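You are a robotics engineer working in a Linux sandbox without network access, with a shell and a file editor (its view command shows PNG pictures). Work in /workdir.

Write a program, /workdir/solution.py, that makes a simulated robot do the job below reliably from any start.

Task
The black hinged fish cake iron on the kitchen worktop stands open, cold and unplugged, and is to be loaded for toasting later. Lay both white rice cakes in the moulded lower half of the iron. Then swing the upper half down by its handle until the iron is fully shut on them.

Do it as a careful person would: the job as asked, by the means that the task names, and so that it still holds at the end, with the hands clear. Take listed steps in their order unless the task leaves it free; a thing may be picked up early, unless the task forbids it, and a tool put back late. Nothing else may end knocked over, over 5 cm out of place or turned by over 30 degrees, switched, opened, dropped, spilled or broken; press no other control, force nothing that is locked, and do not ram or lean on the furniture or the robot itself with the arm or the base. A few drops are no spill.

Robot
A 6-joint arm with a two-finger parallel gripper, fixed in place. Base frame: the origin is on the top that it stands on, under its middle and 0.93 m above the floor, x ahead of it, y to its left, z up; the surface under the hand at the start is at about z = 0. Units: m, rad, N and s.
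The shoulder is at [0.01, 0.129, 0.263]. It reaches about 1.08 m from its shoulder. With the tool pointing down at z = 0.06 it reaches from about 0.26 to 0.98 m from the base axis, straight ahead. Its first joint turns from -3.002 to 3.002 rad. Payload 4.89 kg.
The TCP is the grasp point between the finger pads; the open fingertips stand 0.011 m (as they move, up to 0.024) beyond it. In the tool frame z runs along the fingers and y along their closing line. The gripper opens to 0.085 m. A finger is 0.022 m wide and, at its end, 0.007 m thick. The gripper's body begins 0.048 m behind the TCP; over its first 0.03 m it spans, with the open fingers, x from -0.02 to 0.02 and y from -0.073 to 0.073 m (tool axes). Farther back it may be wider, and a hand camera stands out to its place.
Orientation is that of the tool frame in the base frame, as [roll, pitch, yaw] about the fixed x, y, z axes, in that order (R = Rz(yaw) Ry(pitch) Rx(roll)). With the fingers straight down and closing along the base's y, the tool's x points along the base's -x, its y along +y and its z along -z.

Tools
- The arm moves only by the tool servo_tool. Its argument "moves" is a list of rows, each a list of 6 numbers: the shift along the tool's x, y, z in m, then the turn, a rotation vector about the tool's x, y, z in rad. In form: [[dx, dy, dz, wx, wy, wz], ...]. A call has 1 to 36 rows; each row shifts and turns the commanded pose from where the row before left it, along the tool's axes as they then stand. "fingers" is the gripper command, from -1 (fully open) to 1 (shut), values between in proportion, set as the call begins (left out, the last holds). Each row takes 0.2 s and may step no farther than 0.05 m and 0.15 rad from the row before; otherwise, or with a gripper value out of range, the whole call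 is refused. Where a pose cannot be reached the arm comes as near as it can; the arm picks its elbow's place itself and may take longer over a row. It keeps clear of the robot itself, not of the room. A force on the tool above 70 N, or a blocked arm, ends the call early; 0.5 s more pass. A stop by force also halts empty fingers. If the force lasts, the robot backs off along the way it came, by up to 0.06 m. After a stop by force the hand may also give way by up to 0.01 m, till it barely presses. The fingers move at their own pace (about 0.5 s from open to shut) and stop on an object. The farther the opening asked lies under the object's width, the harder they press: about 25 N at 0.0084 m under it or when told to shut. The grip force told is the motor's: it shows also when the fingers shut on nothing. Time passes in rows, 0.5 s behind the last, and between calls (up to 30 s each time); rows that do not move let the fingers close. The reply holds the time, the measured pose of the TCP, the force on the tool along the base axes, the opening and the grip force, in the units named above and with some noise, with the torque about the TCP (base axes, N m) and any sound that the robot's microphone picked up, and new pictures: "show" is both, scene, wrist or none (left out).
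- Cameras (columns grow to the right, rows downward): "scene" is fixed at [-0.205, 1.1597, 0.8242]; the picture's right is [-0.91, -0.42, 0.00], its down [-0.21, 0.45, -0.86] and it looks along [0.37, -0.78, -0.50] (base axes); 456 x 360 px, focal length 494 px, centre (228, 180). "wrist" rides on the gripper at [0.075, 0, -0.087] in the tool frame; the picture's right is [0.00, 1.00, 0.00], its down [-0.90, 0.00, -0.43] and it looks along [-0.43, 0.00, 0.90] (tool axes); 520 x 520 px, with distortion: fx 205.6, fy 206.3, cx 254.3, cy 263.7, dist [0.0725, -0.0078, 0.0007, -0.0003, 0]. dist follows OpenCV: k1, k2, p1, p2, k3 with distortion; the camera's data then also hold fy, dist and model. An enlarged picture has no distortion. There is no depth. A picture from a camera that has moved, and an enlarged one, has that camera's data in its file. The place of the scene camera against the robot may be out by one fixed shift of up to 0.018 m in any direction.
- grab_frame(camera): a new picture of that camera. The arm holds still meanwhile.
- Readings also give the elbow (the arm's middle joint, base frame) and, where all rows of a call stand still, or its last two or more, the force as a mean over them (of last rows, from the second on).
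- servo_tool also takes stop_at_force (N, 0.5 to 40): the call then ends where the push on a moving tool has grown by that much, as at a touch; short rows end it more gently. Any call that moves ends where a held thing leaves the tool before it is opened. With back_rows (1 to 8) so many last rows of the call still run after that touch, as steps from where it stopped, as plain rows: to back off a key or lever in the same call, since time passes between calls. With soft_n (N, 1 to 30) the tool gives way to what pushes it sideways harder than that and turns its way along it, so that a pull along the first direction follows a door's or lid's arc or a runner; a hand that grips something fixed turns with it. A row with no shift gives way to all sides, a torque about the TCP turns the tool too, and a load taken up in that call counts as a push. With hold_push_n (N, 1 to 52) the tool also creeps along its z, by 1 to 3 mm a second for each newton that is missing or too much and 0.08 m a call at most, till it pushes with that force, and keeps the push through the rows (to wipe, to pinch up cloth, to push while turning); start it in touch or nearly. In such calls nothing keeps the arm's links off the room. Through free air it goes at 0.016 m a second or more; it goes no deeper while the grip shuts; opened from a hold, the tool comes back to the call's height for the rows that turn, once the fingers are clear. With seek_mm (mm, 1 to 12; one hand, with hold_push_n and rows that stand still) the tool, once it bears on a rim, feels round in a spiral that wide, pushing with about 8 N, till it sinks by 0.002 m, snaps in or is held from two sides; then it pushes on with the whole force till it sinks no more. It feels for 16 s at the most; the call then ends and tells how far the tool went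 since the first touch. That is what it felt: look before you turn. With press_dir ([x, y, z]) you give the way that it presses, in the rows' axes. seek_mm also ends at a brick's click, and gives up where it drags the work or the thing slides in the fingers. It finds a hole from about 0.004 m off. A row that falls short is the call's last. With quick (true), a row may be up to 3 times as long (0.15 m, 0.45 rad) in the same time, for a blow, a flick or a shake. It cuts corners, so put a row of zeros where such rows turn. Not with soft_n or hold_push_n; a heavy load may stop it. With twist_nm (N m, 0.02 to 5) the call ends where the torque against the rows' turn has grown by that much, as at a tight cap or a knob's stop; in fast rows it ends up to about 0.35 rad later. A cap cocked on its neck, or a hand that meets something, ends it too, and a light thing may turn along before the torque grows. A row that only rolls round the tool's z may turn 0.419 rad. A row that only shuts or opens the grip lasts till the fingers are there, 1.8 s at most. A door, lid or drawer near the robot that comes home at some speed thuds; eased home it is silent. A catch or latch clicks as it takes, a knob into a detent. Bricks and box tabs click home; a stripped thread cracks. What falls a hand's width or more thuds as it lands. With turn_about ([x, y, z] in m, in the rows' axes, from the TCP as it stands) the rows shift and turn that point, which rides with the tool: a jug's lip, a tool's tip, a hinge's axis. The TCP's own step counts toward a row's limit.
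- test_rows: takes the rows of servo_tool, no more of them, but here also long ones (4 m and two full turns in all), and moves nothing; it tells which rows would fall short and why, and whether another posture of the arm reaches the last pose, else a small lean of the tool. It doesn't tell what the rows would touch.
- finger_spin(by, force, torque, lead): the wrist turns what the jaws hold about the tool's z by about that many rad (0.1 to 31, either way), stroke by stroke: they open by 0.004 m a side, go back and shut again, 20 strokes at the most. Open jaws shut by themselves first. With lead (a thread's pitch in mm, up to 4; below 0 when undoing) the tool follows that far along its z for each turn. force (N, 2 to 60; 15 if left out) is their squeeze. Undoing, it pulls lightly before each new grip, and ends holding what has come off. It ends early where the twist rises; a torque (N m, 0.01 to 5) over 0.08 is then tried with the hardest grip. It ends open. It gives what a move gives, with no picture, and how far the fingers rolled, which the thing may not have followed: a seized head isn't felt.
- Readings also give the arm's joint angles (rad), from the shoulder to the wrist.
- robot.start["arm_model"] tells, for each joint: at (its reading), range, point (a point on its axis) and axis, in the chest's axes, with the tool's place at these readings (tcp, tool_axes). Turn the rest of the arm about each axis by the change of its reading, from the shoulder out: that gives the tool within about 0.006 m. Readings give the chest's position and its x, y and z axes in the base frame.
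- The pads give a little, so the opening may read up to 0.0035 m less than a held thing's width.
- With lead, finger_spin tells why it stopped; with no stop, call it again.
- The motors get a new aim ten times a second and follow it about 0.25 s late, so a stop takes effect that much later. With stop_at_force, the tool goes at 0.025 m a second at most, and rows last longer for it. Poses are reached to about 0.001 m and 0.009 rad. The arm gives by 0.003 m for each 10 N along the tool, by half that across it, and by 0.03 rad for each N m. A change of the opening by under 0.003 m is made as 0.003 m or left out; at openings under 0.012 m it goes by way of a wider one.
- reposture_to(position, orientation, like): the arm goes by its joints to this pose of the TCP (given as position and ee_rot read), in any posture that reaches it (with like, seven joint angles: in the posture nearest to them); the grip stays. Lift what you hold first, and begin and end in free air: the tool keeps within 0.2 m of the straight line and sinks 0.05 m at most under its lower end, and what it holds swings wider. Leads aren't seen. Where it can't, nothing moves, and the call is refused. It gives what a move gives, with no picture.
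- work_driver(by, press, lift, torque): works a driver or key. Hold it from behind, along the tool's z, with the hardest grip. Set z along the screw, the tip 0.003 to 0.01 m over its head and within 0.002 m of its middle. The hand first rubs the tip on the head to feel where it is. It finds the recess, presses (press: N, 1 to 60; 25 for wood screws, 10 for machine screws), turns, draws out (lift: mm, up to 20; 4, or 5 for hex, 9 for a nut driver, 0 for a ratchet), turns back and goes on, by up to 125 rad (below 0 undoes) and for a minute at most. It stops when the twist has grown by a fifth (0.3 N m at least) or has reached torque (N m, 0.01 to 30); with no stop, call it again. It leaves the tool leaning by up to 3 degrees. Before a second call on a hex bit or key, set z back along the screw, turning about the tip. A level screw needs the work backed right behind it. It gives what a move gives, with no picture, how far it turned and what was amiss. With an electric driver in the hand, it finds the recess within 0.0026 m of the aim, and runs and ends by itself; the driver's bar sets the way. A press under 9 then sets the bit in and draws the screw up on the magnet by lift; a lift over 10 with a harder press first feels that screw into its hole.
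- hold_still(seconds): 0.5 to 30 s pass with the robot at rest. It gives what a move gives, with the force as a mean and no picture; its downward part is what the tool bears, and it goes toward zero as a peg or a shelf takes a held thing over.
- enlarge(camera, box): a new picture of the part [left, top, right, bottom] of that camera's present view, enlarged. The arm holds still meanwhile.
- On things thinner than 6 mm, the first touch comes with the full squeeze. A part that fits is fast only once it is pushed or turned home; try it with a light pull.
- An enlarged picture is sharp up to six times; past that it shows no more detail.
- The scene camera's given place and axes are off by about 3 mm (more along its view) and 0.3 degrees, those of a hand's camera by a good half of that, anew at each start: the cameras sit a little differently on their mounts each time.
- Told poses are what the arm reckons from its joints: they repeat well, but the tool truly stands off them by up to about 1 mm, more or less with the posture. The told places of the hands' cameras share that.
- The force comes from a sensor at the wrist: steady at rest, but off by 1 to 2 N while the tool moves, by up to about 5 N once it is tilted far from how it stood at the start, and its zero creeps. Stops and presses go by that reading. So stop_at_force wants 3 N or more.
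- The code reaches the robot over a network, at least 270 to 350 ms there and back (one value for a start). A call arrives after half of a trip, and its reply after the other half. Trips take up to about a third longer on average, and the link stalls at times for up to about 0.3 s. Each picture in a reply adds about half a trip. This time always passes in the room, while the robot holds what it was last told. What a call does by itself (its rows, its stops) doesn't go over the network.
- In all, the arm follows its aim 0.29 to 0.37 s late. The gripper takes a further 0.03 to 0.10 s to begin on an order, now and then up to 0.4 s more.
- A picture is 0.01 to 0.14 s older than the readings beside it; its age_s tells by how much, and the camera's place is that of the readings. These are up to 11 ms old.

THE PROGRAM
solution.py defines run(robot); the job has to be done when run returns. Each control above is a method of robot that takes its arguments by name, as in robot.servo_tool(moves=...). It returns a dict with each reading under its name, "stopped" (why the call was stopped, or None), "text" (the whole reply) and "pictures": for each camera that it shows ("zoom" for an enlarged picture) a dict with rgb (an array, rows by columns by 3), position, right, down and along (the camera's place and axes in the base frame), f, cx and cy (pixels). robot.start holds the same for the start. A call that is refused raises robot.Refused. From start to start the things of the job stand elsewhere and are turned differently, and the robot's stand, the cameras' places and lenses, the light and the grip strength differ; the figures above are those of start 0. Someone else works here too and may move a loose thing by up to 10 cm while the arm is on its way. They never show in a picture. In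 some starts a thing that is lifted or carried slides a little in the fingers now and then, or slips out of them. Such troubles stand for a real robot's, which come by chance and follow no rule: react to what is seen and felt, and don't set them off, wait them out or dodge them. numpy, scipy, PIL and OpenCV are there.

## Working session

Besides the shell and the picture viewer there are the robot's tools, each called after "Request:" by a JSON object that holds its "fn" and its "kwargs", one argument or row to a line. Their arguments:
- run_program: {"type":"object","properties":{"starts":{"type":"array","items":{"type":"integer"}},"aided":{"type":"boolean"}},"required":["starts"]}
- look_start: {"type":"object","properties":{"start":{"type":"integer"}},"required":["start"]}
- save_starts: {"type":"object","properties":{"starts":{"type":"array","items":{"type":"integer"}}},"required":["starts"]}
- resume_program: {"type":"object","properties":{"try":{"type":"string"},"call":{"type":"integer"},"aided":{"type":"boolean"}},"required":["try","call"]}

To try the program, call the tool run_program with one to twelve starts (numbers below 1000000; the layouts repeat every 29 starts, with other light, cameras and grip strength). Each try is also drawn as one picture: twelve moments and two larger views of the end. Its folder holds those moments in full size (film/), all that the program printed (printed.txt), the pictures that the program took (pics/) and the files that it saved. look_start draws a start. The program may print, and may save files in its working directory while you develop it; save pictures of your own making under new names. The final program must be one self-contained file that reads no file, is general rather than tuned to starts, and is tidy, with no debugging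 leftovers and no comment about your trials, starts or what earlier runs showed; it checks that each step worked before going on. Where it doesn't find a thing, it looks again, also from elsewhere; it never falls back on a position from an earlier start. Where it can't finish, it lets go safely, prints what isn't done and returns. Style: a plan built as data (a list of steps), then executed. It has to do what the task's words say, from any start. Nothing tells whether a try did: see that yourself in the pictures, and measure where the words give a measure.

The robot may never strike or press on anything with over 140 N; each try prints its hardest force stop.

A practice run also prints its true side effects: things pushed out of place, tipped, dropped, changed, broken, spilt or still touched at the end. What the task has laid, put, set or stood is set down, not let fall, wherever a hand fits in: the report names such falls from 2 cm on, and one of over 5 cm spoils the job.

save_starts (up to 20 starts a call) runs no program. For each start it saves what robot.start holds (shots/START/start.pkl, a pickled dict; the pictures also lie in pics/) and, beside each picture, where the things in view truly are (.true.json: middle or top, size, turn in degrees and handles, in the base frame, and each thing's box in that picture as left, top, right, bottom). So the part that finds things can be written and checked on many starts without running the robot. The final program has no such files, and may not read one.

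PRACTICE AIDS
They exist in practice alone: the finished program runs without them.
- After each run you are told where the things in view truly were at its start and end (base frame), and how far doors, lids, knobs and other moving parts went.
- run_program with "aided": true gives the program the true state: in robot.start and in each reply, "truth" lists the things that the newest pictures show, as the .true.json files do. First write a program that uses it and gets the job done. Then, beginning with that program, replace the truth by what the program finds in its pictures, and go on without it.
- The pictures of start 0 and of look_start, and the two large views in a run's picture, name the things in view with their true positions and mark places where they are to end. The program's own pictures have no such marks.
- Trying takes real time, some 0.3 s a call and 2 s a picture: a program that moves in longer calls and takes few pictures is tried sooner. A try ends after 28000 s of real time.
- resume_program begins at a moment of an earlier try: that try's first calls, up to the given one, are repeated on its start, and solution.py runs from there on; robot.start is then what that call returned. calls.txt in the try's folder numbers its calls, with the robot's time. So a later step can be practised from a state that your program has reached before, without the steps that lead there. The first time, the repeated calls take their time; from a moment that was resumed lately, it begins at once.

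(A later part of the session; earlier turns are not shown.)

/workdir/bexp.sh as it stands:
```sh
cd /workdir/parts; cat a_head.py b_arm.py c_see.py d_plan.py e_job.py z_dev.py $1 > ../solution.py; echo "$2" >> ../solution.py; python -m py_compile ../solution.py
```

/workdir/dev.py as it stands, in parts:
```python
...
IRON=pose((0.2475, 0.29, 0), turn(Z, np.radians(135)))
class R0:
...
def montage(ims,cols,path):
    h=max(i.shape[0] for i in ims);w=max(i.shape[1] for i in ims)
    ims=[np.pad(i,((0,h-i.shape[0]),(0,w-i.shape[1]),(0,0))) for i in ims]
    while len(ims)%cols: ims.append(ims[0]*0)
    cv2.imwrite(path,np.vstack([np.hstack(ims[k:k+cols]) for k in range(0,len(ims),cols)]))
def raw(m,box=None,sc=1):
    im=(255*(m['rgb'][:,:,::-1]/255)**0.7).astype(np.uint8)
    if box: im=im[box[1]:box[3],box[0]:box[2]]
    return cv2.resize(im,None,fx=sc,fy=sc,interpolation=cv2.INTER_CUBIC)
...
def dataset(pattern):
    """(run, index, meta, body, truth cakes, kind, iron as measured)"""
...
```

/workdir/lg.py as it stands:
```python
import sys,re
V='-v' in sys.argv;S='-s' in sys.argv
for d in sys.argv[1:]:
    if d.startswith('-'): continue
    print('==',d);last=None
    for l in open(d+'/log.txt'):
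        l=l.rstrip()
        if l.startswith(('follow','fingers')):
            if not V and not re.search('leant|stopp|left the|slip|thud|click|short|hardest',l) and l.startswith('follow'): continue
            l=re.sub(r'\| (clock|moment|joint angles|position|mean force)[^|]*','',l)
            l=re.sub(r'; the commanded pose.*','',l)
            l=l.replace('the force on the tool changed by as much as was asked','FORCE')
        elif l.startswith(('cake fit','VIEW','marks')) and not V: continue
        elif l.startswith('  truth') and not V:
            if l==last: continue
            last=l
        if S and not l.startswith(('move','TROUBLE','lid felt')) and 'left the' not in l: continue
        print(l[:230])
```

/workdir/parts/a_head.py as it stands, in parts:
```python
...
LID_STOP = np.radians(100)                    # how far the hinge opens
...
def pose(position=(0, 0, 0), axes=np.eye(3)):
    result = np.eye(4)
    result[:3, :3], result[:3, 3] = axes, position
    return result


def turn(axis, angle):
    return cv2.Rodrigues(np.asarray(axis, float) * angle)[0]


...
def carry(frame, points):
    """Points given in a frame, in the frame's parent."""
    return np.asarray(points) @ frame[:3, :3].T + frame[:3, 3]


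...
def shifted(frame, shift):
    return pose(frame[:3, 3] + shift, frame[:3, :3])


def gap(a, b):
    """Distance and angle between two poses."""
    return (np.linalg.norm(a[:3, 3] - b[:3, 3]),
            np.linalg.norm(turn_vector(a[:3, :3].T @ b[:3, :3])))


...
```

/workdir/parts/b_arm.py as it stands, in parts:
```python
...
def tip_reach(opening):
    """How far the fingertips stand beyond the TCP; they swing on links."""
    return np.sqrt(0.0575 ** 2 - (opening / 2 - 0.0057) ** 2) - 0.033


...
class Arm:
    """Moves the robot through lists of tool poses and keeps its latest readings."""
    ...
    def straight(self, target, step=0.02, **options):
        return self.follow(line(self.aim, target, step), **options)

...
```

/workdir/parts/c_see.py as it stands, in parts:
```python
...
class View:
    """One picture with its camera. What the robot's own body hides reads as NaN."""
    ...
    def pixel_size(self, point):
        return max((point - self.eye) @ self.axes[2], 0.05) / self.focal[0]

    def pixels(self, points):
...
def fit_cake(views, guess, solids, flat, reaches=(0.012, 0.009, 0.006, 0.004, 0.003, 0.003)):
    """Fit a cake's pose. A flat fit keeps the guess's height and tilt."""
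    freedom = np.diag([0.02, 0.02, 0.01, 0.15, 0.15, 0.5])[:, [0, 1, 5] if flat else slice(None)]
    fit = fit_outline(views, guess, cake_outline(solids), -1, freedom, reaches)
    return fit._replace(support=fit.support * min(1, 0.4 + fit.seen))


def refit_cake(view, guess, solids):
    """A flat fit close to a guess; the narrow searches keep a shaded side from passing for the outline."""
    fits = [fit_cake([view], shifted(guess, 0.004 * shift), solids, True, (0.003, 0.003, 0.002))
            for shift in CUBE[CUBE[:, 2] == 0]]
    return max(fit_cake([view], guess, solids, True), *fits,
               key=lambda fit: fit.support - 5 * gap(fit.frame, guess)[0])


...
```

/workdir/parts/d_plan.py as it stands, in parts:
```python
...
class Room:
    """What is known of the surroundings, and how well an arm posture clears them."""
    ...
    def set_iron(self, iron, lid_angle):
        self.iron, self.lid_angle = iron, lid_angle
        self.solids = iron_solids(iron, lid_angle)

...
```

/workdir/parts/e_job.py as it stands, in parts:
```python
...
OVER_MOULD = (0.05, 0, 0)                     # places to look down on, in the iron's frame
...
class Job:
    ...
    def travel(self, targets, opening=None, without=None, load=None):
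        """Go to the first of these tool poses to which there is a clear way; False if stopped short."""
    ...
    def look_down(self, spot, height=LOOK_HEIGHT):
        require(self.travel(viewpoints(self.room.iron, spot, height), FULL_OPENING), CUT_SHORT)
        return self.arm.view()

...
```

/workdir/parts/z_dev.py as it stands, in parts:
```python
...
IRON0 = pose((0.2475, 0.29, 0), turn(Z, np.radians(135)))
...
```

```bash
cd /workdir && python lg.py runs/022_start55 | cut -c1-220 | sed -n 14,70p; python lg.py runs/022_start59 | cut -c1-220 | grep -v '^again'
```

```text
move (0.037,-0.147,0.008,36) L32 m0.8/1.1 >(-0.033,0.000,0.046,-90) c0.8
hover base [0.327 0.418 0.008] yaw -9 tilt 0 iron [ 0.0327 -0.1472] [1. 1.] [0.003 0.002]
fingers 0.0544 clock: 53.6 | wrist_force: [2.2, 1.1, 0.7] | width: 0.0548 | grip_force: 1.4 
  truth [([0.271, 0.267, 0.089], 45.0, 0), ([0.3, 0.48, 0.008], -82.0, 0)]
in hand [0.92 0.67] slide [ 0.0004 -0.0005 -0.0026] base [0.2714 0.2662 0.0871] yaw 45 tilt 1 iron [-0.0337 -0.0001] [0.92 0.86 0.96]
follow 16 {'stop_at_force': 3} [0.0006 0.0057] clock: 64.2 | wrist_force: [1.7, -0.1, 1.1] | width: 0.0548 | grip_force: 2.0 | stopped in row 16: FORCE
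fingers 0.07 clock: 66.3 | wrist_force: [1.5, -0.4, 1.0] | width: 0.0708 | grip_force: 0.0 
  truth [([0.271, 0.266, 0.046], 45.0, 0), ([0.3, 0.48, 0.008], -82.0, 0)]
iron [1.4 0.2 0.1]
cakes ['base [0.2989 0.4821 0.008 ] yaw 98 tilt 0 iron [ 0.0978 -0.1725]', 'base [0.2684 0.269  0.046 ] yaw 45 tilt 0 iron [-0.0311 -0.0001]'] [(0.99), (0.94)]
move (0.099,-0.172,0.008,-37) L8 m1.7/1.1 >(0.035,0.000,0.046,-90) c0.0
hover base [0.3015 0.4821 0.008 ] yaw 98 tilt 0 iron [ 0.0959 -0.1743] [0.98 1.  ] [0.0026 0.0011]
fingers 0.0544 clock: 100.9 | wrist_force: [-0.4, 0.2, 2.6] | width: 0.0552 | grip_force: 2.0 
fingers 0.066 clock: 107.2 | wrist_force: [0.1, 0.6, 0.5] | width: 0.0656 | grip_force: 0.1 | heard: thud, thud
fingers 0.0544 clock: 110.7 | wrist_force: [-0.2, 0.1, 0.6] | width: 0.0548 | grip_force: 0.1 
again 0.1 0.0548
again 0.2 0.0548
TROUBLE the rice cake slipped out
again 0.1 0.0548
again 0.0 0.0548
again 0.1 0.0548
again 0.0 0.0548
  truth [([0.271, 0.266, 0.046], 45.0, 0), ([0.117, 0.32, -0.91], -137.0, 90)]
iron [1.4 0.4 0.1]
cakes ['base [0.2688 0.2698 0.046 ] yaw 45 tilt 0 iron [-0.0307 -0.0011]', 'base [0.4359 0.5072 0.0829] yaw 177 tilt 81 iron [ 0.0186 -0.2872]'] [(1.0), (0.79)]
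move (0.020,-0.287,0.083,42) W9 m1.9/2.2 >(0.026,-0.179,0.008,-90) tilt30 c1.9
hover base [0.4519 0.4966 0.0829] yaw -167 tilt 81 iron [-1.00e-04 -2.91e-01] [0.33 0.78] [0.0191 0.281 ]
TROUBLE the rice cake is no longer where it was seen
again 0.0 0.0543
again 0.0 0.0543
iron [1.4 0.4 0.1]
cakes ['base [0.2685 0.2703 0.046 ] yaw 45 tilt 0 iron [-0.0302 -0.0013]', 'base [0.6317 0.5233 0.008 ] yaw 135 tilt 0 iron [-0.1085 -0.437 ]'] [(1.0), (0.66)]
move (-0.107,-0.437,0.008,-0) W32 m0.7/1.2 >(-0.044,-0.386,0.008,-67) c1.4
hover base [0.6301 0.5219 0.008 ] yaw 125 tilt 0 iron [-0.1084 -0.4349] [0.54 1.  ] [0.0021 0.1661]
TROUBLE the rice cake is no longer where it was seen
again 0.1 0.0543
again 0.1 0.0543
iron [ 1.6  0.7 -0. ]
cakes ['base [0.2687 0.2702 0.046 ] yaw 45 tilt 0 iron [-0.0305 -0.0017]', 'base [0.4392 0.5045 0.0852] yaw 173 tilt 90 iron [ 0.0146 -0.2879]'] [(1.0), (0.72)]
move (0.016,-0.287,0.085,38) W56 m1.2/2.1 >(0.033,-0.180,0.008,-68) tilt10 c2.0
hover base [0.4463 0.493  0.0852] yaw 170 tilt 90 iron [ 0.0014 -0.2849] [0.47 0.92] [0.0135 0.0401]
TROUBLE the rice cake is no longer where it was seen
again 0.1 0.0543
again 0.1 0.0543
iron [ 1.4  0.7 -0.1]
cakes ['base [0.2685 0.2706 0.046 ] yaw 44 tilt 0 iron [-0.0299 -0.0019]', 'base [0.4378 0.5058 0.0852] yaw 175 tilt 81 iron [ 0.0171 -0.2878]'] [(1.0), (0.77)]
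move (0.018,-0.287,0.085,40) W4 m1.2/1.9 >(0.035,-0.180,0.008,-68) tilt30 c2.2
hover base [0.444  0.5019 0.0852] yaw -178 tilt 81 iron [ 0.0099 -0.2894] [0.24 0.85] [0.0074 0.1185]
TROUBLE the rice cake is no longer where it was seen
again 0.0 0.0543
again 0.1 0.0543
iron [ 1.7  0.6 -0. ]
cakes ['base [0.2688 0.2689 0.046 ] yaw 45 tilt 0 iron [-0.0317 -0.0008]', 'base [0.5531 0.5152 0.0697] yaw 135 tilt 90 iron [-0.0584 -0.376 ]'] [(1.0), (0.63)]
TROUBLE there is no room to move a rice cake
again 0.1 0.0851
again 0.1 0.0851
iron [1.4 0.6 0.1]
== runs/022_start59
  truth [([0.304, 0.445, 0.008], -135.0, 0), ([0.39, 0.404, 0.008], -95.0, 0)]
spotted [-1.2  5.1 -0.2]
iron [ 0.4  3.3 -0.3]
cakes ['base [0.3877 0.4036 0.008 ] yaw 85 tilt 0 iron [-0.0184 -0.1829]', 'base [0.3018 0.4445 0.008 ] yaw 45 tilt 0 iron [ 0.0711 -0.1507]'] [(1.0), (1.0)]
move (0.071,-0.148,0.008,90) W16 m1.1/1.8 >(0.071,-0.159,0.008,-45) c0.7
hover base [0.3023 0.4444 0.008 ] yaw 44 tilt 0 iron [ 0.0707 -0.1509] [1. 1.] [0.0005 0.0083]
fingers 0.0363 clock: 33.2 | wrist_force: [0.1, 0.3, 2.0] | width: 0.0369 | grip_force: 1.8 
  truth [([0.31, 0.455, 0.021], -90.0, 0), ([0.39, 0.404, 0.008], -95.0, 0)]
in hand [1.   0.55] slide [ 0.0007  0.002  -0.0056] base [0.3106 0.4554 0.0162] yaw 91 tilt 0 iron [ 0.0723 -0.1615] [1.   0.85 1.  ]
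follow 10 {'stop_at_force': 3} [0.0015 0.0027] clock: 41.4 | wrist_force: [0.5, 0.4, 1.1] | width: 0.0369 | grip_force: 1.3 | stopped in row 10: FORCE
fingers 0.05 clock: 43.4 | wrist_force: [0.5, 0.2, 1.4] | width: 0.0505 | grip_force: 0.1 
  truth [([0.31, 0.455, 0.008], -90.0, 0), ([0.39, 0.404, 0.008], -95.0, 0)]
iron [ 0.4  3.5 -0.3]
cakes ['base [0.3878 0.4037 0.008 ] yaw 85 tilt 0 iron [-0.0183 -0.1831]', 'base [0.3083 0.4546 0.008 ] yaw 89 tilt 0 iron [ 0.0738 -0.1624]'] [(1.0), (1.0)]
move (0.073,-0.159,0.008,-46) L8 m0.8/1.1 >(0.034,0.003,0.046,90) c0.3
hover base [0.3115 0.4556 0.008 ] yaw 90 tilt 0 iron [ 0.0722 -0.1655] [1. 1.] [0.0034 0.0009]
fingers 0.0544 clock: 74.8 | wrist_force: [-0.1, 0.3, 2.4] | width: 0.0552 | grip_force: 2.0 
fingers 0.066 clock: 81.6 | wrist_force: [0.4, 0.3, 0.5] | width: 0.0657 | grip_force: 0.0 
fingers 0.0544 clock: 85.1 | wrist_force: [0.2, -0.5, 0.4] | width: 0.0549 | grip_force: 0.0 
TROUBLE the rice cake slipped out
  truth [([0.246, 0.35, 0.056], -120.0, 21), ([0.39, 0.404, 0.008], -95.0, 0)]
iron [ 0.4  3.1 -0.2]
cakes ['base [0.3874 0.4034 0.008 ] yaw 85 tilt 0 iron [-0.0185 -0.1823]', 'base [0.2442 0.3493 0.046 ] yaw 57 tilt 0 iron [ 0.044  -0.0425]'] [(1.0), (0.96)]
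move (-0.019,-0.179,0.008,-50) W24 m1.8/2.1 >(0.027,-0.179,0.008,90) c0.9
hover base [0.3903 0.4028 0.008 ] yaw 85 tilt 0 iron [-0.021  -0.1839] [1. 1.] [0.003 0.008]
fingers 0.0363 clock: 126.7 | wrist_force: [0.8, 0.3, 2.4] | width: 0.036 | grip_force: 1.6 
  truth [([0.246, 0.35, 0.056], -120.0, 21), ([0.356, 0.437, 0.021], -135.0, 0)]
in hand [0.85 0.56] slide [-0.0011  0.0004 -0.0029] base [0.3541 0.4362 0.0185] yaw 44 tilt 2 iron [ 0.028  -0.1787] [0.85 0.77 0.86]
follow 10 {'stop_at_force': 3} [0.001  0.0053] clock: 134.9 | wrist_force: [0.5, 0.6, 0.7] | width: 0.036 | grip_force: 1.7 | stopped in row 10: FORCE
fingers 0.05 clock: 136.9 | wrist_force: [0.6, 0.4, 0.9] | width: 0.0499 | grip_force: 0.0 
  truth [([0.246, 0.35, 0.056], -120.0, 21), ([0.356, 0.436, 0.008], -135.0, 0)]
iron [ 0.4  3.8 -0.3]
cakes ['base [0.3534 0.4352 0.008 ] yaw 45 tilt 0 iron [ 0.0284 -0.1812]', 'base [0.2454 0.3485 0.046 ] yaw 54 tilt 0 iron [ 0.0427 -0.0435]'] [(1.0), (0.96)]
move (0.028,-0.178,0.008,-90) L32 m1.1/1.1 >(-0.034,0.004,0.046,90) c0.5
hover base [0.3576 0.4354 0.008 ] yaw 45 tilt 0 iron [ 0.0255 -0.1843] [1. 1.] [0.0043 0.0018]
fingers 0.0544 clock: 164.4 | wrist_force: [0.4, -1.0, 3.7] | width: 0.0555 | grip_force: 2.0 | stopped in row 3: the held thing left the tool
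  truth [([0.246, 0.35, 0.056], -120.0, 21), ([0.268, 0.265, 0.091], -135.0, 0)]
in hand [0.96 0.67] slide [ 0.0002 -0.0007 -0.0013] base [0.2682 0.2626 0.0888] yaw 45 tilt 1 iron [-0.034   0.0047] [0.96 0.95 0.96]
fingers 0.07 clock: 177.8 | wrist_force: [1.7, -0.3, 2.9] | width: 0.0704 | grip_force: 0.0 
  truth [([0.246, 0.35, 0.056], -120.0, 21), ([0.268, 0.265, 0.046], -135.0, 0)]
iron [ 0.5  3.8 -0.3]
cakes ['base [0.2649 0.265  0.046 ] yaw 45 tilt 0 iron [-0.0305  0.0015]', 'base [0.2451 0.3478 0.046 ] yaw 54 tilt 0 iron [ 0.0424 -0.0427]'] [(1.0), (0.96)]
TROUBLE there is no room to move a rice cake
iron [ 0.2  3.3 -0.2]
cakes ['base [0.2648 0.2649 0.046 ] yaw 45 tilt 0 iron [-0.0302  0.0021]', 'base [0.2449 0.348  0.046 ] yaw 55 tilt 0 iron [ 0.0428 -0.0423]'] [(1.0), (0.93)]
stand-off [1.0059116 1.0802908]
fingers 0 clock: 221.2 | wrist_force: [1.8, -0.6, 4.3] | width: 0.0136 | grip_force: 30.8 
follow 17 {'stop_at_force': 8} [0.0341 0.032 ] clock: 231.3 | wrist_force: [3.2, -0.9, 6.9] | width: 0.0136 | grip_force: 31.0 | stopped in row 6: FORCE
lid felt 4.900729769189166
fingers 0.03 clock: 241.8 | wrist_force: [1.5, 0.2, 3.5] | width: 0.0304 | grip_force: 0.0 
  truth [([0.245, 0.35, 0.056], -121.0, 20), ([0.268, 0.265, 0.046], -135.0, 0)]
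iron [ 0.4  3.3 -0.2]
cakes ['base [0.2646 0.2647 0.046 ] yaw 44 tilt 0 iron [-0.0304  0.0024]', 'base [0.2453 0.3479 0.046 ] yaw 53 tilt 0 iron [ 0.0423 -0.0425]'] [(1.0), (0.96)]
stand-off [0.99777675 1.0683883 ]
fingers 0 clock: 265.7 | wrist_force: [2.0, -3.0, 13.6] | width: 0.0139 | grip_force: 30.6 
follow 18 {'stop_at_force': 8} [0.0339 0.0219] clock: 275.6 | wrist_force: [2.9, -1.2, 6.5] | width: 0.0136 | grip_force: 30.8 | stopped in row 6: FORCE
lid felt 4.866844757267261
fingers 0.03 clock: 286.4 | wrist_force: [1.3, 0.1, 3.6] | width: 0.0301 | grip_force: 0.2 
  truth [([0.244, 0.349, 0.056], -122.0, 20), ([0.268, 0.264, 0.046], -135.0, 0)]
iron [ 0.3  3.9 -0.4]
cakes ['base [0.2642 0.2642 0.046 ] yaw 45 tilt 0 iron [-0.0303  0.0023]', 'base [0.2446 0.3473 0.046 ] yaw 52 tilt 0 iron [ 0.0426 -0.0421]'] [(1.0), (0.96)]
stand-off [1.0007395 1.0749493]
fingers 0 clock: 310.5 | wrist_force: [2.4, -1.9, 11.2] | width: 0.0136 | grip_force: 30.4 
follow 18 {'stop_at_force': 8} [0.0344 0.0241] clock: 320.6 | wrist_force: [2.3, -4.1, 6.2] | width: 0.0136 | grip_force: 31.2 | stopped in row 6: FORCE
lid felt 4.9772343680759334
fingers 0.03 clock: 330.8 | wrist_force: [0.8, 0.1, 3.2] | width: 0.0301 | grip_force: 0.0 
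  truth [([0.244, 0.349, 0.056], -123.0, 20), ([0.268, 0.265, 0.046], -136.0, 0)]
iron [ 0.3  3.6 -0.9]
cakes ['base [0.2645 0.2643 0.046 ] yaw 44 tilt 0 iron [-0.0306  0.0021]', 'base [0.2445 0.3473 0.046 ] yaw 51 tilt 0 iron [ 0.043  -0.0413]'] [(1.0), (0.96)]
stand-off [1.0011775 1.0722811]
fingers 0 clock: 354.4 | wrist_force: [1.8, -2.7, 12.3] | width: 0.0136 | grip_force: 30.8 
follow 17 {'stop_at_force': 8} [0.0161 0.0126] clock: 365.8 | wrist_force: [0.4, -4.8, 6.8] | width: 0.0136 | grip_force: 30.5 | stopped in row 12: FORCE
lid felt 0.20623298480350638
fingers 0.03 clock: 368.2 | wrist_force: [1.9, -0.7, 4.6] | width: 0.0301 | grip_force: 0.0 
  truth [([0.244, 0.35, 0.046], -124.0, 0), ([0.268, 0.265, 0.046], -136.0, 0)]
```

View /workdir/runs/022_start59/film.png

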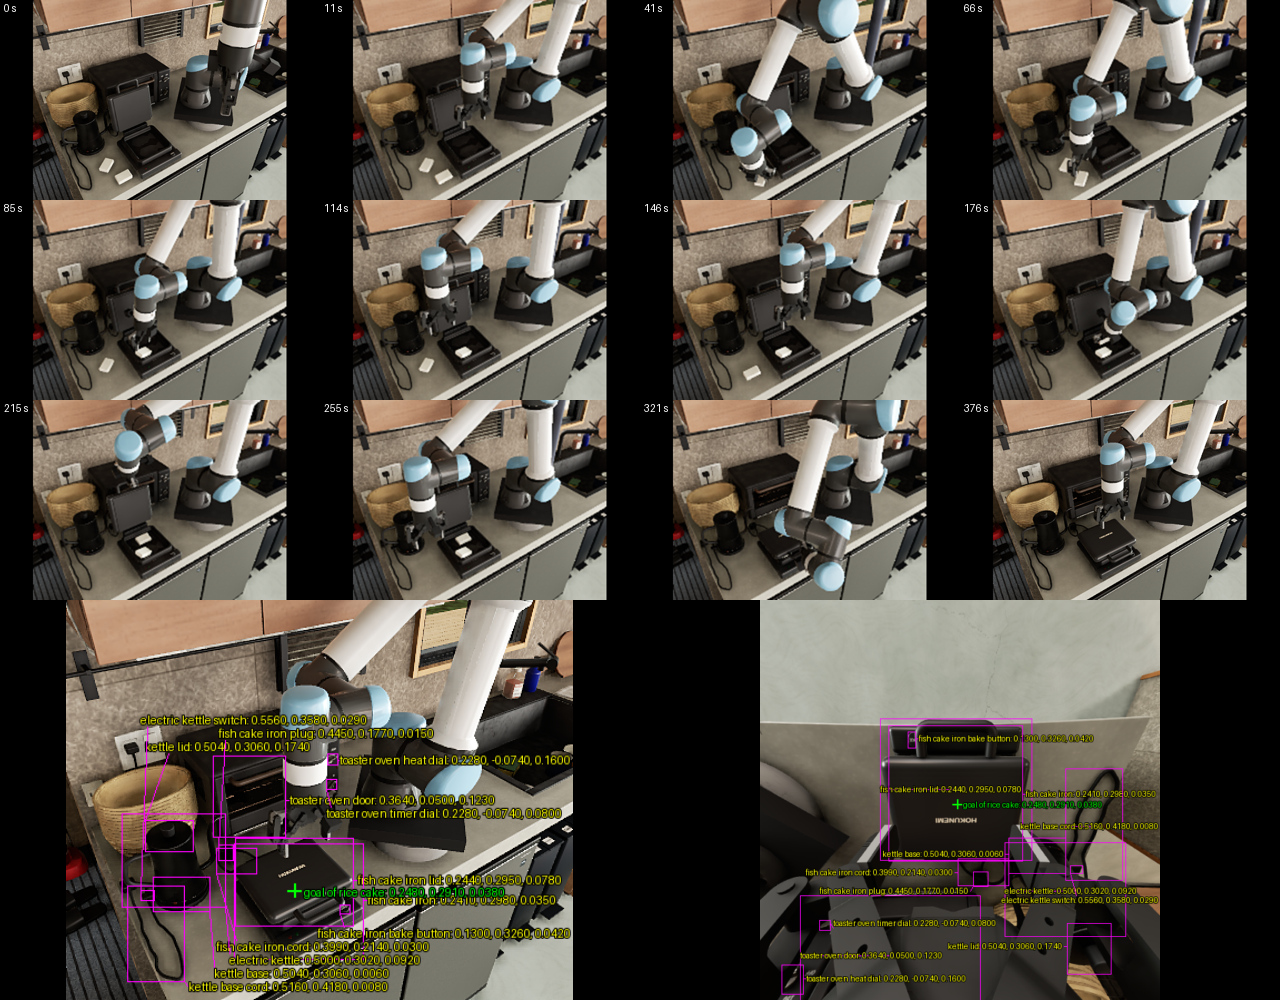

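```bash
cd /workdir && cat dev.py; cat t19.py; for s in 53 36 51; do python lg.py runs/022_start$s | cut -c1-200 | grep -v '^again' | grep -A7 'slipped out'; done
```

```text
import pickle,json,time,glob,os,sys,warnings
exec(''.join(open('/workdir/parts/'+f).read() for f in('a_head.py','b_arm.py','c_see.py','d_plan.py')))
np.set_printoptions(precision=4,suppress=True,linewidth=200)
VERB=[False]
def log(*a):
    if VERB[0]: print(*a)
IRON=pose((0.2475, 0.29, 0), turn(Z, np.radians(135)))
class R0:
    def __init__(s,i): s.start=pickle.load(open(f'/workdir/shots/{i}/start.pkl','rb'))
def start_views(i):
    a=Arm(R0(i));return [View(a.reading['pictures'][c],a.body()) for c in('wrist','scene')]
def err(T,ref=IRON):
    d=np.linalg.inv(ref)@T;return np.r_[d[:2,3]*1000,np.degrees(np.arctan2(d[1,0],d[0,0]))].round(1)
def true_cakes(i):
    T={str(t['centre']):t for c in('scene','wrist') for t in json.load(open(f'/workdir/shots/{i}/pics/000_{c}.true.json'))['things'] if t['name']=='rice cake'}
    return [pose(t['centre'],turn(Z,np.radians(t['yaw']))) for t in T.values()]
def show(view,pts=(),sc=1,box=None):
    im=(255*(view.rgb[:,:,::-1]/255)**0.6).astype(np.uint8);im[np.isnan(view.light)]//=2;im[np.isnan(view.light),0]=140
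    im=cv2.resize(im,None,fx=sc,fy=sc,interpolation=cv2.INTER_CUBIC)
    for P,col in pts:
        for u in view.pixels(P):
            if np.isfinite(u).all(): cv2.circle(im,tuple(int(round((v+.5)*sc-.5)) for v in u),1,col,-1)
    if box: im=im[box[1]*sc:box[3]*sc,box[0]*sc:box[2]*sc]
    return im
IRON0=IRON
def loadpic(path):
    d={k:(np.array(v) if isinstance(v,list) else v) for k,v in json.load(open(path+'.json')).items()};d['rgb']=cv2.imread(path+'.png')[:,:,::-1];return d
def wrist_body(pic,w=0.085):
    R=np.array([pic['right'],pic['down'],pic['along']]).T@np.array([[0,1,0],[-.9,0,-.435],[-.435,0,.9]])
    T=pose(pic['position']-R@np.array([.075,0,-.087]),R);h=hand_balls(w).copy();h[:,:3]=carry(T,h[:,:3]);return h
def run_views(d):
    out=[]
    with open(d+'/views.pkl','rb') as f:
        while True:
            try: m,png,body=pickle.load(f)
            except EOFError: break
            m['rgb']=cv2.imdecode(png,1);out.append((m,body))
    return out
def V(d,i): return View(*run_views(d)[i])
def montage(ims,cols,path):
    h=max(i.shape[0] for i in ims);w=max(i.shape[1] for i in ims)
    ims=[np.pad(i,((0,h-i.shape[0]),(0,w-i.shape[1]),(0,0))) for i in ims]
    while len(ims)%cols: ims.append(ims[0]*0)
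    cv2.imwrite(path,np.vstack([np.hstack(ims[k:k+cols]) for k in range(0,len(ims),cols)]))
def raw(m,box=None,sc=1):
    im=(255*(m['rgb'][:,:,::-1]/255)**0.7).astype(np.uint8)
    if box: im=im[box[1]:box[3],box[0]:box[2]]
    return cv2.resize(im,None,fx=sc,fy=sc,interpolation=cv2.INTER_CUBIC)
def iron_error(T): return err(T)
def dataset(pattern):
    """(run, index, meta, body, truth cakes, kind, iron as measured)"""
    import re,ast
    out=[]
    for d in sorted(glob.glob(pattern)):
        if not os.path.exists(d+'/views.pkl'): continue
        vs=run_views(d);L=open(d+'/log.txt').read().split('\n');iron=None
        for i,l in enumerate(L):
            if l.startswith('VIEW'):
                k=int(l.split()[1]);j=i+1;truth=None
                if L[j].startswith('  truth'): truth=ast.literal_eval(L[j][8:]);j+=1
                kind=L[j].split(' (')[0].split(' [')[0].split(' base')[0]
                for m in L[j:j+8]:
                    if m.startswith('VIEW'): break
                    if m.startswith('iron ['):
                        e=np.array(m[6:-1].split(),float);iron=IRON@pose((e[0]/1e3,e[1]/1e3,0),turn(Z,np.radians(e[2])));kind='A'
                out.append(dict(run=d,k=k,meta=vs[k][0],body=vs[k][1],truth=truth,kind=kind,iron=iron))
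    return out
from dev import *
import re
# survey evaluation: pairs (A view, next view)
if not os.path.exists('sur.pkl') or '-r' in sys.argv:
    D=[d for d in dataset('runs/0*') if not re.search('01[345]_',d['run'])]
    P=[(a,b) for a,b in zip(D,D[1:]) if a['kind']=='A' and a['run']==b['run'] and b['truth']]
    seen=set();Q=[]
    for a,b in P:
        key=(a['run'].split('_')[1],str(b['truth']))
        if key not in seen: seen.add(key);Q.append((a,b))
    pickle.dump(Q,open('sur.pkl','wb'))
Q=pickle.load(open('sur.pkl','rb'));print(len(Q))
K=Arm(R0(0)).kinematics;E=[]
for a,b in Q:
    room=Room(K);room.set_iron(a['iron'],1.745)
    vs=[View(d['meta'],d['body']) for d in(a,b)]
    t0=time.time();fits=find_cakes(vs,room);t0=time.time()-t0
    out=[];flag=len(fits)<2
    for f in fits:
        t=min(b['truth'],key=lambda t:np.linalg.norm(t[0]-f.frame[:3,3]))
        e=1000*(f.frame[:3,3]-t[0]);tilt=np.degrees(np.arccos(min(1,abs(f.frame[2,2]))))
        yaw=(np.degrees(np.arctan2(f.frame[1,0],f.frame[0,0]))-t[1]+90)%180-90
        out.append(f"{e.round(1)} yaw{yaw:.0f} tilt{tilt:.0f}/{t[2]} s{f.support:.2f}");E.append(np.linalg.norm(e))
        flag|=np.linalg.norm(e)>5.5 or f.support<0.75 or abs(e[2])>1.5 or abs(yaw)>3
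    if flag: print(a['run'],a['k'],f'{t0:.1f}s',out,b['truth'])
print(np.percentile(E,[50,90,100]))
TROUBLE the rice cake slipped out
  truth [([0.269, 0.383, 0.066], -126.0, 0), ([0.272, 0.267, 0.046], -135.0, 0)]
iron [ 0.4 -0.7 -0. ]
cakes ['base [0.2721 0.2692 0.046 ] yaw 45 tilt 0 iron [-0.0324 -0.002 ]', 'base [0.2699 0.3849 0.0634] yaw 55 tilt 0 iron [ 0.051  -0.0822]'] [(1.0), (1.0)]
move (0.051,-0.083,0.063,-80) L8 m1.7/1.1 >(0.034,-0.001,0.046,90) c0.0
hover base [0.2698 0.3849 0.0634] yaw 55 tilt 0 iron [ 0.051  -0.0822] [1. 1.] [0.0001 0.0005]
fingers 0.0544 clock: 145.5 | wrist_force: [0.5, 0.3, 2.0] | width: 0.0552 | grip_force: 2.3 
  truth [([0.224, 0.314, 0.092], -135.0, 0), ([0.272, 0.267, 0.046], -135.0, 0)]
TROUBLE the rice cake slipped out
  truth []
iron [-1.8  0.8 -0. ]
cakes ['base [0.3841 0.3894 0.008 ] yaw 71 tilt 0 iron [-0.0244 -0.1677]', 'base [0.3325 0.426  0.008 ] yaw 87 tilt 0 iron [ 0.038  -0.1571]'] [(1.0), (1.0)]
move (0.036,-0.156,0.008,-48) W16 off-12 m1.1/2.2 >(0.070,-0.168,0.008,-45) c1.2
hover base [0.3313 0.4257 0.008 ] yaw 87 tilt 0 iron [ 0.0386 -0.1561] [1. 1.] [0.0012 0.0086]
fingers 0.0363 clock: 81.7 | wrist_force: [1.3, -0.6, 1.6] | width: 0.0369 | grip_force: 1.9 
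in hand [1.   0.35] slide [ 0.     -0.0006 -0.0002] base [0.3156 0.4581 0.0217] yaw 90 tilt 2 iron [ 0.0707 -0.167 ] [1.   1.   0.71]
TROUBLE the rice cake slipped out
  truth [([0.366, 0.403, 0.008], -86.0, 0), ([0.293, 0.31, 0.056], 45.0, 21)]
iron [-0.9  1.  -0.2]
cakes ['base [0.3667 0.4027 0.008 ] yaw 94 tilt 0 iron [-0.0031 -0.165 ]', 'base [0.2962 0.3074 0.046 ] yaw 36 tilt 0 iron [-0.021  -0.0478]'] [(1.0), (0.93)]
move (-0.005,-0.164,0.008,-41) W24 m1.5/2.1 >(0.063,-0.187,0.008,-68) c0.3
  truth [([0.331, 0.451, 0.008], -80.0, 0), ([0.293, 0.31, 0.056], 45.0, 21)]
hover base [0.367  0.3979 0.008 ] yaw 91 tilt 0 iron [-0.0067 -0.1618] [0.2 1. ] [0.0048 0.0602]
TROUBLE the rice cake is no longer where it was seen
```

```bash
cd /workdir && for d in runs/017* runs/019* runs/020* runs/021*; do n=$(grep -c 'left the' $d/log.txt); m=$(grep -c '^in hand' $d/log.txt); s=$(grep '^in hand' $d/log.txt | sed 's/.*slide \[\([^]]*\)\].*/\1/' | awk '{printf "%d ", $3*1000}'); echo "$d left=$n carries=$m dz: $s"; done
```

```text
runs/017_start11 left=0 carries=2 dz: -3 -4 
runs/017_start27 left=1 carries=4 dz: 0 -10 -1 -2 
runs/017_start3 left=0 carries=3 dz: -2 -2 -2 
runs/019_start23 left=0 carries=3 dz: -2 -8 1 
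runs/019_start4 left=1 carries=2 dz: -2 -2 
runs/019_start40 left=1 carries=3 dz: -3 -3 -7 
runs/019_start41 left=1 carries=4 dz: -6 -6 -3 -5 
runs/019_start5 left=0 carries=2 dz: -2 -1 
runs/019_start6 left=1 carries=3 dz: -3 1 3 
runs/019_start8 left=1 carries=2 dz: -4 0 
runs/019_start9 left=0 carries=2 dz: -2 -5 
runs/020_start58 left=0 carries=2 dz: -1 -2 
runs/020_start59 left=0 carries=3 dz: -1 -4 -7 
runs/020_start60 left=0 carries=3 dz: -2 4 -3 
runs/020_start68 left=1 carries=3 dz: -3 -2 -1 
runs/020_start71 left=0 carries=2 dz: 0 1 
runs/020_start72 left=0 carries=2 dz: 0 -5 
runs/020_start73 left=0 carries=2 dz: 0 1 
runs/020_start74 left=0 carries=2 dz: -3 -2 
runs/020_start75 left=1 carries=3 dz: 0 0 2 
runs/020_start76 left=0 carries=2 dz: -5 3 
runs/021_start36 left=0 carries=3 dz: -4 -7 -7 
runs/021_start48 left=0 carries=3 dz: -3 -1 -2 
runs/021_start49 left=2 carries=3 dz: -8 -2 -4 
runs/021_start50 left=1 carries=3 dz: 0 -3 -1 
runs/021_start51 left=0 carries=3 dz: -2 0 -4 
runs/021_start53 left=1 carries=3 dz: -6 -1 2 
runs/021_start54 left=0 carries=3 dz: 0 -4 -3 
runs/021_start55 left=0 carries=2 dz: -1 -6 
runs/021_start57 left=1 carries=2 dz: -2 -8 
```

```bash
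cd /workdir && python lg.py runs/022_start51 | cut -c1-200 | grep -v '^again' | grep -A40 'slipped out' | grep -E '^(move|cakes|TROU|hover|  truth)'; cat > t24.py <<'EOF'
from dev import *
D=dataset('runs/022_start5[19]')+dataset('runs/021_start5[57]')+dataset('runs/022_start57')
P=[(a,b) for a,b in zip(D,D[1:]) if a['kind']=='A' and a['run']==b['run']]
K=Arm(R0(0)).kinematics;ims=[]
last=None
for a,b in P:
    tr=b['truth'] or a['truth']
    if not tr: continue
    room=Room(K);room.set_iron(a['iron'],1.745)
    solids=[box._replace(half=box.half-0.002) for box in room.solids]
    vs=[View(d['meta'],d['body']) for d in(a,b)]
    for t in tr:
        if t[0][2]<0.04: continue
        g=pose(np.r_[t[0][:2],0.046],turn(Z,np.radians(t[1])))
        joint=fit_cake(vs,g,solids,True)
        per=[refit_cake(v,joint.frame,solids) for v in vs]
        frees=[fit_cake(vs,pose(joint.frame[:3,3]+0.008*Z,joint.frame[:3,:3]@turn(ax,np.radians(an))),solids,False) for ax,an in((Y,22),(Y,-22),(X,30),(X,-30))]
        free=max(frees,key=lambda f:f.support)
        print(a['run'][5:],a['k'],'tilt',t[2],'base',round(np.linalg.norm(vs[0].eye-vs[1].eye),2),'joint %.2f'%joint.support,'per',[round(p.support,2) for p in per],'disagree %.1f'%(1000*gap(per[0].frame,per[1].frame)[0]),'free',[round(f.support,2) for f in frees],'z %.3f tilt %.0f'%(free.frame[2,3],np.degrees(np.arccos(abs(free.frame[2,2])))))
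        if t[2]>5 and len(ims)<6 and a['k']%2==0:
            for v,d in zip(vs,(a,b)):
                u=v.pixels(g[:3,3]).astype(int);ims.append(raw(d['meta'],(u[0]-50,u[1]-50,u[0]+50,u[1]+50),3))
montage(ims,4,'my/lean.png')
EOF
python t24.py
```

```text
TROUBLE the rice cake slipped out
  truth [([0.366, 0.403, 0.008], -86.0, 0), ([0.293, 0.31, 0.056], 45.0, 21)]
cakes ['base [0.3667 0.4027 0.008 ] yaw 94 tilt 0 iron [-0.0031 -0.165 ]', 'base [0.2962 0.3074 0.046 ] yaw 36 tilt 0 iron [-0.021  -0.0478]'] [(1.0), (0.93)]
move (-0.005,-0.164,0.008,-41) W24 m1.5/2.1 >(0.063,-0.187,0.008,-68) c0.3
  truth [([0.331, 0.451, 0.008], -80.0, 0), ([0.293, 0.31, 0.056], 45.0, 21)]
hover base [0.367  0.3979 0.008 ] yaw 91 tilt 0 iron [-0.0067 -0.1618] [0.2 1. ] [0.0048 0.0602]
TROUBLE the rice cake is no longer where it was seen
cakes ['base [0.3315 0.4505 0.008 ] yaw 99 tilt 0 iron [ 0.0555 -0.1736]', 'base [0.2961 0.306  0.046 ] yaw 34 tilt 0 iron [-0.022  -0.0467]'] [(1.0), (0.93)]
move (0.054,-0.173,0.008,-36) L16 m1.0/1.2 >(0.033,0.001,0.046,90) c0.2
hover base [0.3303 0.4513 0.008 ] yaw 99 tilt 0 iron [ 0.0569 -0.1734] [1. 1.] [0.0014 0.0004]
  truth [([0.224, 0.311, 0.09], -135.0, 0), ([0.293, 0.31, 0.056], 45.0, 21)]
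  truth [([0.224, 0.311, 0.046], -135.0, 0), ([0.293, 0.31, 0.056], 45.0, 21)]
cakes ['base [0.2241 0.3107 0.046 ] yaw 45 tilt 0 iron [0.0322 0.0012]', 'base [0.2955 0.3076 0.046 ] yaw 39 tilt 0 iron [-0.0204 -0.0474]'] [(1.0), (0.95)]
move (-0.022,-0.046,0.046,84) W24 m0.5/1.3 >(0.058,-0.182,0.008,22) c1.8
hover base [0.2984 0.3127 0.046 ] yaw 40 tilt 0 iron [-0.0187 -0.0531] [0.8 1. ] [0.0059 0.0095]
  truth [([0.224, 0.311, 0.046], -135.0, 0), ([0.329, 0.461, 0.032], -23.0, 22)]
  truth [([0.224, 0.311, 0.046], -135.0, 0), ([0.329, 0.461, 0.008], -23.0, 0)]
cakes ['base [0.2237 0.3107 0.046 ] yaw 45 tilt 0 iron [0.0322 0.0015]', 'base [0.3293 0.4609 0.008 ] yaw -23 tilt 0 iron [ 0.0645 -0.1793]'] [(1.0), (0.92)]
move (0.063,-0.179,0.008,22) L32 m2.2/1.1 >(-0.035,0.001,0.046,90) c0.5
hover base [0.3294 0.4624 0.008 ] yaw -23 tilt 0 iron [ 0.0654 -0.1804] [1. 1.] [0.0015 0.0046]
  truth [([0.224, 0.311, 0.046], -135.0, 0), ([0.272, 0.264, 0.09], 45.0, 0)]
  truth [([0.224, 0.311, 0.046], -135.0, 0), ([0.272, 0.264, 0.046], 45.0, 0)]
cakes ['base [0.2721 0.2632 0.046 ] yaw 44 tilt 0 iron [-0.0354  0.0005]', 'base [0.2238 0.3105 0.046 ] yaw 45 tilt 0 iron [0.0323 0.0014]'] [(1.0), (1.0)]
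022_start51 7 tilt 21 base 0.12 joint 0.83 per [np.float64(0.9), np.float64(1.0)] disagree 2.0 free [np.float64(0.81), np.float64(1.0), np.float64(1.0), np.float64(0.88)] z 0.055 tilt 21
022_start51 10 tilt 21 base 0.12 joint 0.86 per [np.float64(0.93), np.float64(0.93)] disagree 1.9 free [np.float64(0.83), np.float64(1.0), np.float64(1.0), np.float64(0.9)] z 0.055 tilt 21
022_start51 14 tilt 0 base 0.09 joint 1.00 per [np.float64(1.0), np.float64(1.0)] disagree 0.3 free [np.float64(1.0), np.float64(0.99), np.float64(0.96), np.float64(1.0)] z 0.046 tilt 8
022_start51 14 tilt 21 base 0.09 joint 0.78 per [np.float64(0.9), np.float64(1.0)] disagree 2.2 free [np.float64(0.83), np.float64(1.0), np.float64(0.99), np.float64(0.91)] z 0.055 tilt 21
022_start51 18 tilt 0 base 0.18 joint 1.00 per [np.float64(1.0), np.float64(1.0)] disagree 0.0 free [np.float64(1.0), np.float64(1.0), np.float64(0.9), np.float64(1.0)] z 0.046 tilt 3
022_start51 22 tilt 0 base 0.18 joint 1.00 per [np.float64(1.0), np.float64(1.0)] disagree 0.2 free [np.float64(1.0), np.float64(1.0), np.float64(0.91), np.float64(0.98)] z 0.046 tilt 3
022_start51 22 tilt 0 base 0.18 joint 1.00 per [np.float64(1.0), np.float64(1.0)] disagree 0.2 free [np.float64(1.0), np.float64(1.0), np.float64(1.0), np.float64(0.91)] z 0.046 tilt 4
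022_start59 11 tilt 21 base 0.12 joint 0.82 per [np.float64(0.95), np.float64(1.0)] disagree 2.1 free [np.float64(1.0), np.float64(0.81), np.float64(0.88), np.float64(0.94)] z 0.055 tilt 20
022_start59 15 tilt 21 base 0.11 joint 0.88 per [np.float64(0.92), np.float64(1.0)] disagree 0.6 free [np.float64(1.0), np.float64(0.81), np.float64(0.88), np.float64(0.97)] z 0.054 tilt 20
022_start59 19 tilt 21 base 0.04 joint 0.93 per [np.float64(0.94), np.float64(1.0)] disagree 0.6 free [np.float64(1.0), np.float64(0.94), np.float64(0.92), np.float64(1.0)] z 0.054 tilt 19
022_start59 19 tilt 0 base 0.04 joint 1.00 per [np.float64(1.0), np.float64(1.0)] disagree 0.5 free [np.float64(1.0), np.float64(1.0), np.float64(1.0), np.float64(1.0)] z 0.047 tilt 5
022_start59 21 tilt 21 base 0.04 joint 0.92 per [np.float64(0.95), np.float64(0.97)] disagree 1.1 free [np.float64(1.0), np.float64(0.92), np.float64(0.94), np.float64(1.0)] z 0.055 tilt 20
022_start59 21 tilt 0 base 0.04 joint 1.00 per [np.float64(1.0), np.float64(1.0)] disagree 0.2 free [np.float64(1.0), np.float64(1.0), np.float64(1.0), np.float64(1.0)] z 0.048 tilt 4
022_start59 24 tilt 20 base 0.18 joint 0.90 per [np.float64(0.95), np.float64(1.0)] disagree 0.9 free [np.float64(1.0), np.float64(0.84), np.float64(0.92), np.float64(0.96)] z 0.054 tilt 19
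022_start59 24 tilt 0 base 0.18 joint 1.00 per [np.float64(1.0), np.float64(1.0)] disagree 0.8 free [np.float64(1.0), np.float64(1.0), np.float64(0.86), np.float64(1.0)] z 0.045 tilt 2
022_start59 27 tilt 20 base 0.18 joint 0.85 per [np.float64(0.92), np.float64(1.0)] disagree 0.9 free [np.float64(1.0), np.float64(0.78), np.float64(0.92), np.float64(0.97)] z 0.054 tilt 19
022_start59 27 tilt 0 base 0.18 joint 1.00 per [np.float64(1.0), np.float64(1.0)] disagree 1.1 free [np.float64(1.0), np.float64(1.0), np.float64(0.93), np.float64(1.0)] z 0.045 tilt 1
022_start59 30 tilt 20 base 0.18 joint 0.87 per [np.float64(0.92), np.float64(1.0)] disagree 0.4 free [np.float64(1.0), np.float64(0.84), np.float64(0.89), np.float64(0.96)] z 0.054 tilt 19
022_start59 30 tilt 0 base 0.18 joint 1.00 per [np.float64(1.0), np.float64(1.0)] disagree 0.9 free [np.float64(1.0), np.float64(1.0), np.float64(0.89), np.float64(1.0)] z 0.045 tilt 1
021_start55 8 tilt 0 base 0.18 joint 0.95 per [np.float64(1.0), np.float64(0.8)] disagree 2.7 free [np.float64(0.88), np.float64(1.0), np.float64(1.0), np.float64(0.95)] z 0.047 tilt 10
021_start55 12 tilt 0 base 0.18 joint 1.00 per [np.float64(1.0), np.float64(1.0)] disagree 2.3 free [np.float64(0.89), np.float64(1.0), np.float64(1.0), np.float64(0.89)] z 0.044 tilt 3
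021_start55 12 tilt 0 base 0.18 joint 1.00 per [np.float64(1.0), np.float64(1.0)] disagree 1.3 free [np.float64(1.0), np.float64(0.96), np.float64(0.87), np.float64(1.0)] z 0.045 tilt 3
021_start57 8 tilt 0 base 0.21 joint 1.00 per [np.float64(1.0), np.float64(1.0)] disagree 0.3 free [np.float64(1.0), np.float64(1.0), np.float64(0.89), np.float64(1.0)] z 0.046 tilt 2
021_start57 12 tilt 0 base 0.18 joint 1.00 per [np.float64(1.0), np.float64(1.0)] disagree 0.1 free [np.float64(1.0), np.float64(0.97), np.float64(0.91), np.float64(0.98)] z 0.046 tilt 3
021_start57 12 tilt 0 base 0.18 joint 1.00 per [np.float64(1.0), np.float64(1.0)] disagree 0.1 free [np.float64(1.0), np.float64(1.0), np.float64(0.88), np.float64(1.0)] z 0.046 tilt 3
022_start57 8 tilt 0 base 0.21 joint 1.00 per [np.float64(1.0), np.float64(1.0)] disagree 0.5 free [np.float64(1.0), np.float64(1.0), np.float64(0.91), np.float64(1.0)] z 0.047 tilt 3
022_start57 11 tilt 0 base 0.18 joint 1.00 per [np.float64(1.0), np.float64(1.0)] disagree 0.1 free [np.float64(1.0), np.float64(1.0), np.float64(0.93), np.float64(0.99)] z 0.046 tilt 8
022_start57 11 tilt 0 base 0.18 joint 1.00 per [np.float64(1.0), np.float64(1.0)] disagree 0.5 free [np.float64(1.0), np.float64(1.0), np.float64(0.93), np.float64(1.0)] z 0.046 tilt 4
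```

```bash
cd /workdir && cat > t25.py <<'EOF'
from dev import *
D=dataset('runs/022_start59')
ims=[]
for d in D:
    if d['k'] in (2,3,11,23):
        v=View(d['meta'],d['body']);u=v.pixels(carry(IRON,(0,0,0.05))).astype(int);r=int(0.14/v.pixel_size(carry(IRON,(0,0,0.05))))
        im=raw(d['meta'],(max(u[0]-r,0),max(u[1]-r,0),u[0]+r,u[1]+r));im=cv2.resize(im,(560,560),interpolation=cv2.INTER_CUBIC)
        ims.append((255*(im/255)**0.7).astype(np.uint8))
montage(ims,2,'my/rim.png')
EOF
python t25.py
```

```text
(no output)
```

View /workdir/my/rim.png

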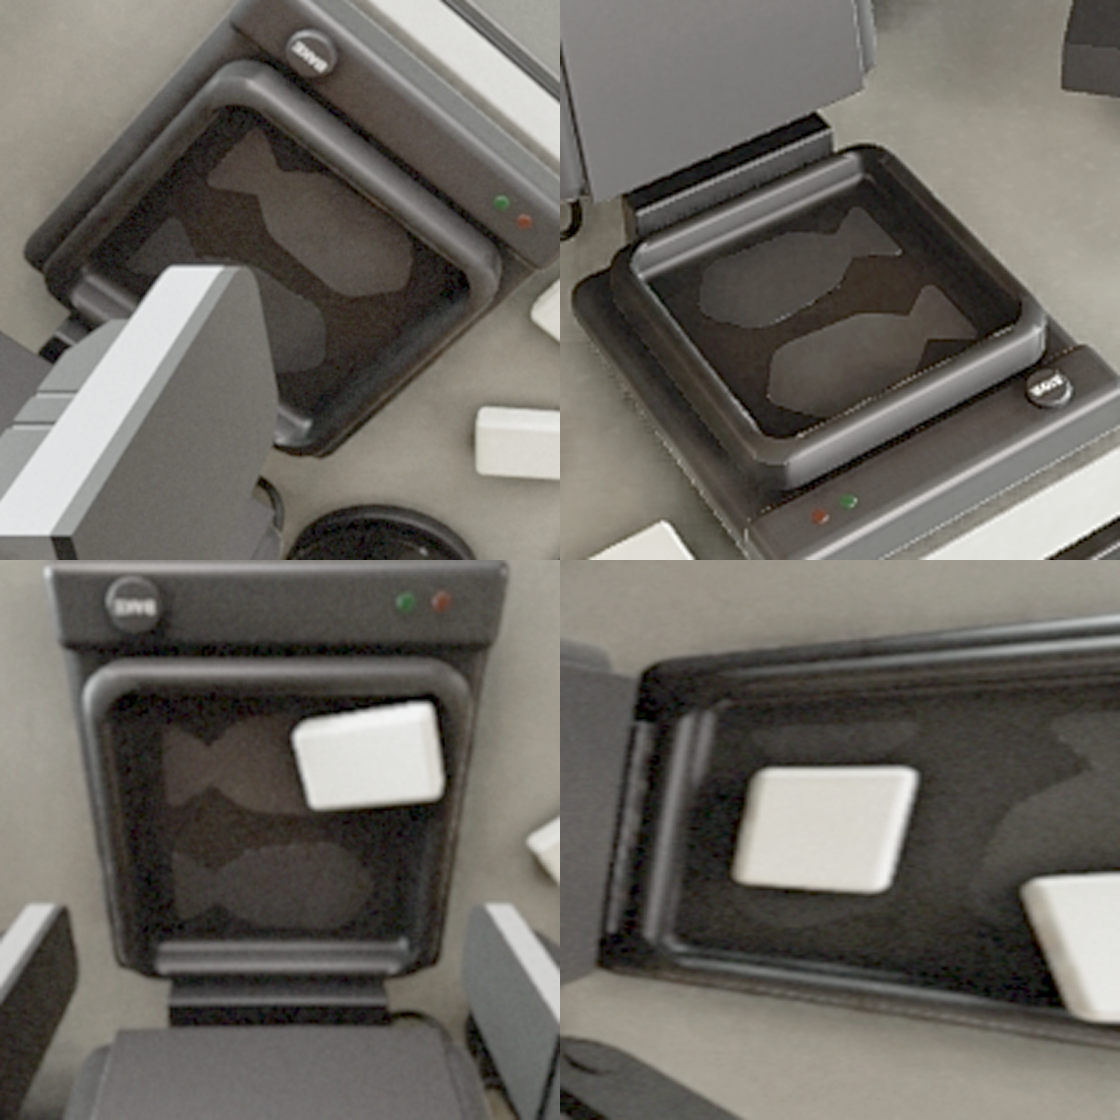

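```bash
cd /workdir && cat > parts/exp8.py <<'EOF'


def run(robot):
    job = Job(robot); arm = job.arm; room = job.room
    room.set_iron(IRON0, LID_STOP)
    job.look_down(carry(IRON0, OVER_MOULD))
    for x, y, yaw in ((0.03, 0, 0), (0.03, -0.078, 0), (0.03, -0.086, 0), (0.03, -0.070, 0), (0.03, -0.062, 0), (0.03, 0.08, 0), (0.08, 0, 90), (0.08, -0.05, 90), (0.07, 0, 90), (0.062, 0, 90)):
        axes = turn(Z, np.radians(yaw)) @ turn(X, np.pi)
        up = IRON0 @ pose((x, y, 0.085 + tip_reach(0.0)), axes)
        job.travel([up], 0.001)
        arm.straight(shifted(up, -0.05 * Z), step=0.0015, stop_at_force=3)
        r = robot.hold_still(seconds=0.5)
        print(x, y, "tip z", round(r["position"][2] - tip_reach(r["width"]), 4), r["wrist_force"], r["width"])
        arm.straight(up)
EOF
sh bexp.sh exp8.py ""
```

```text
(no output)
```

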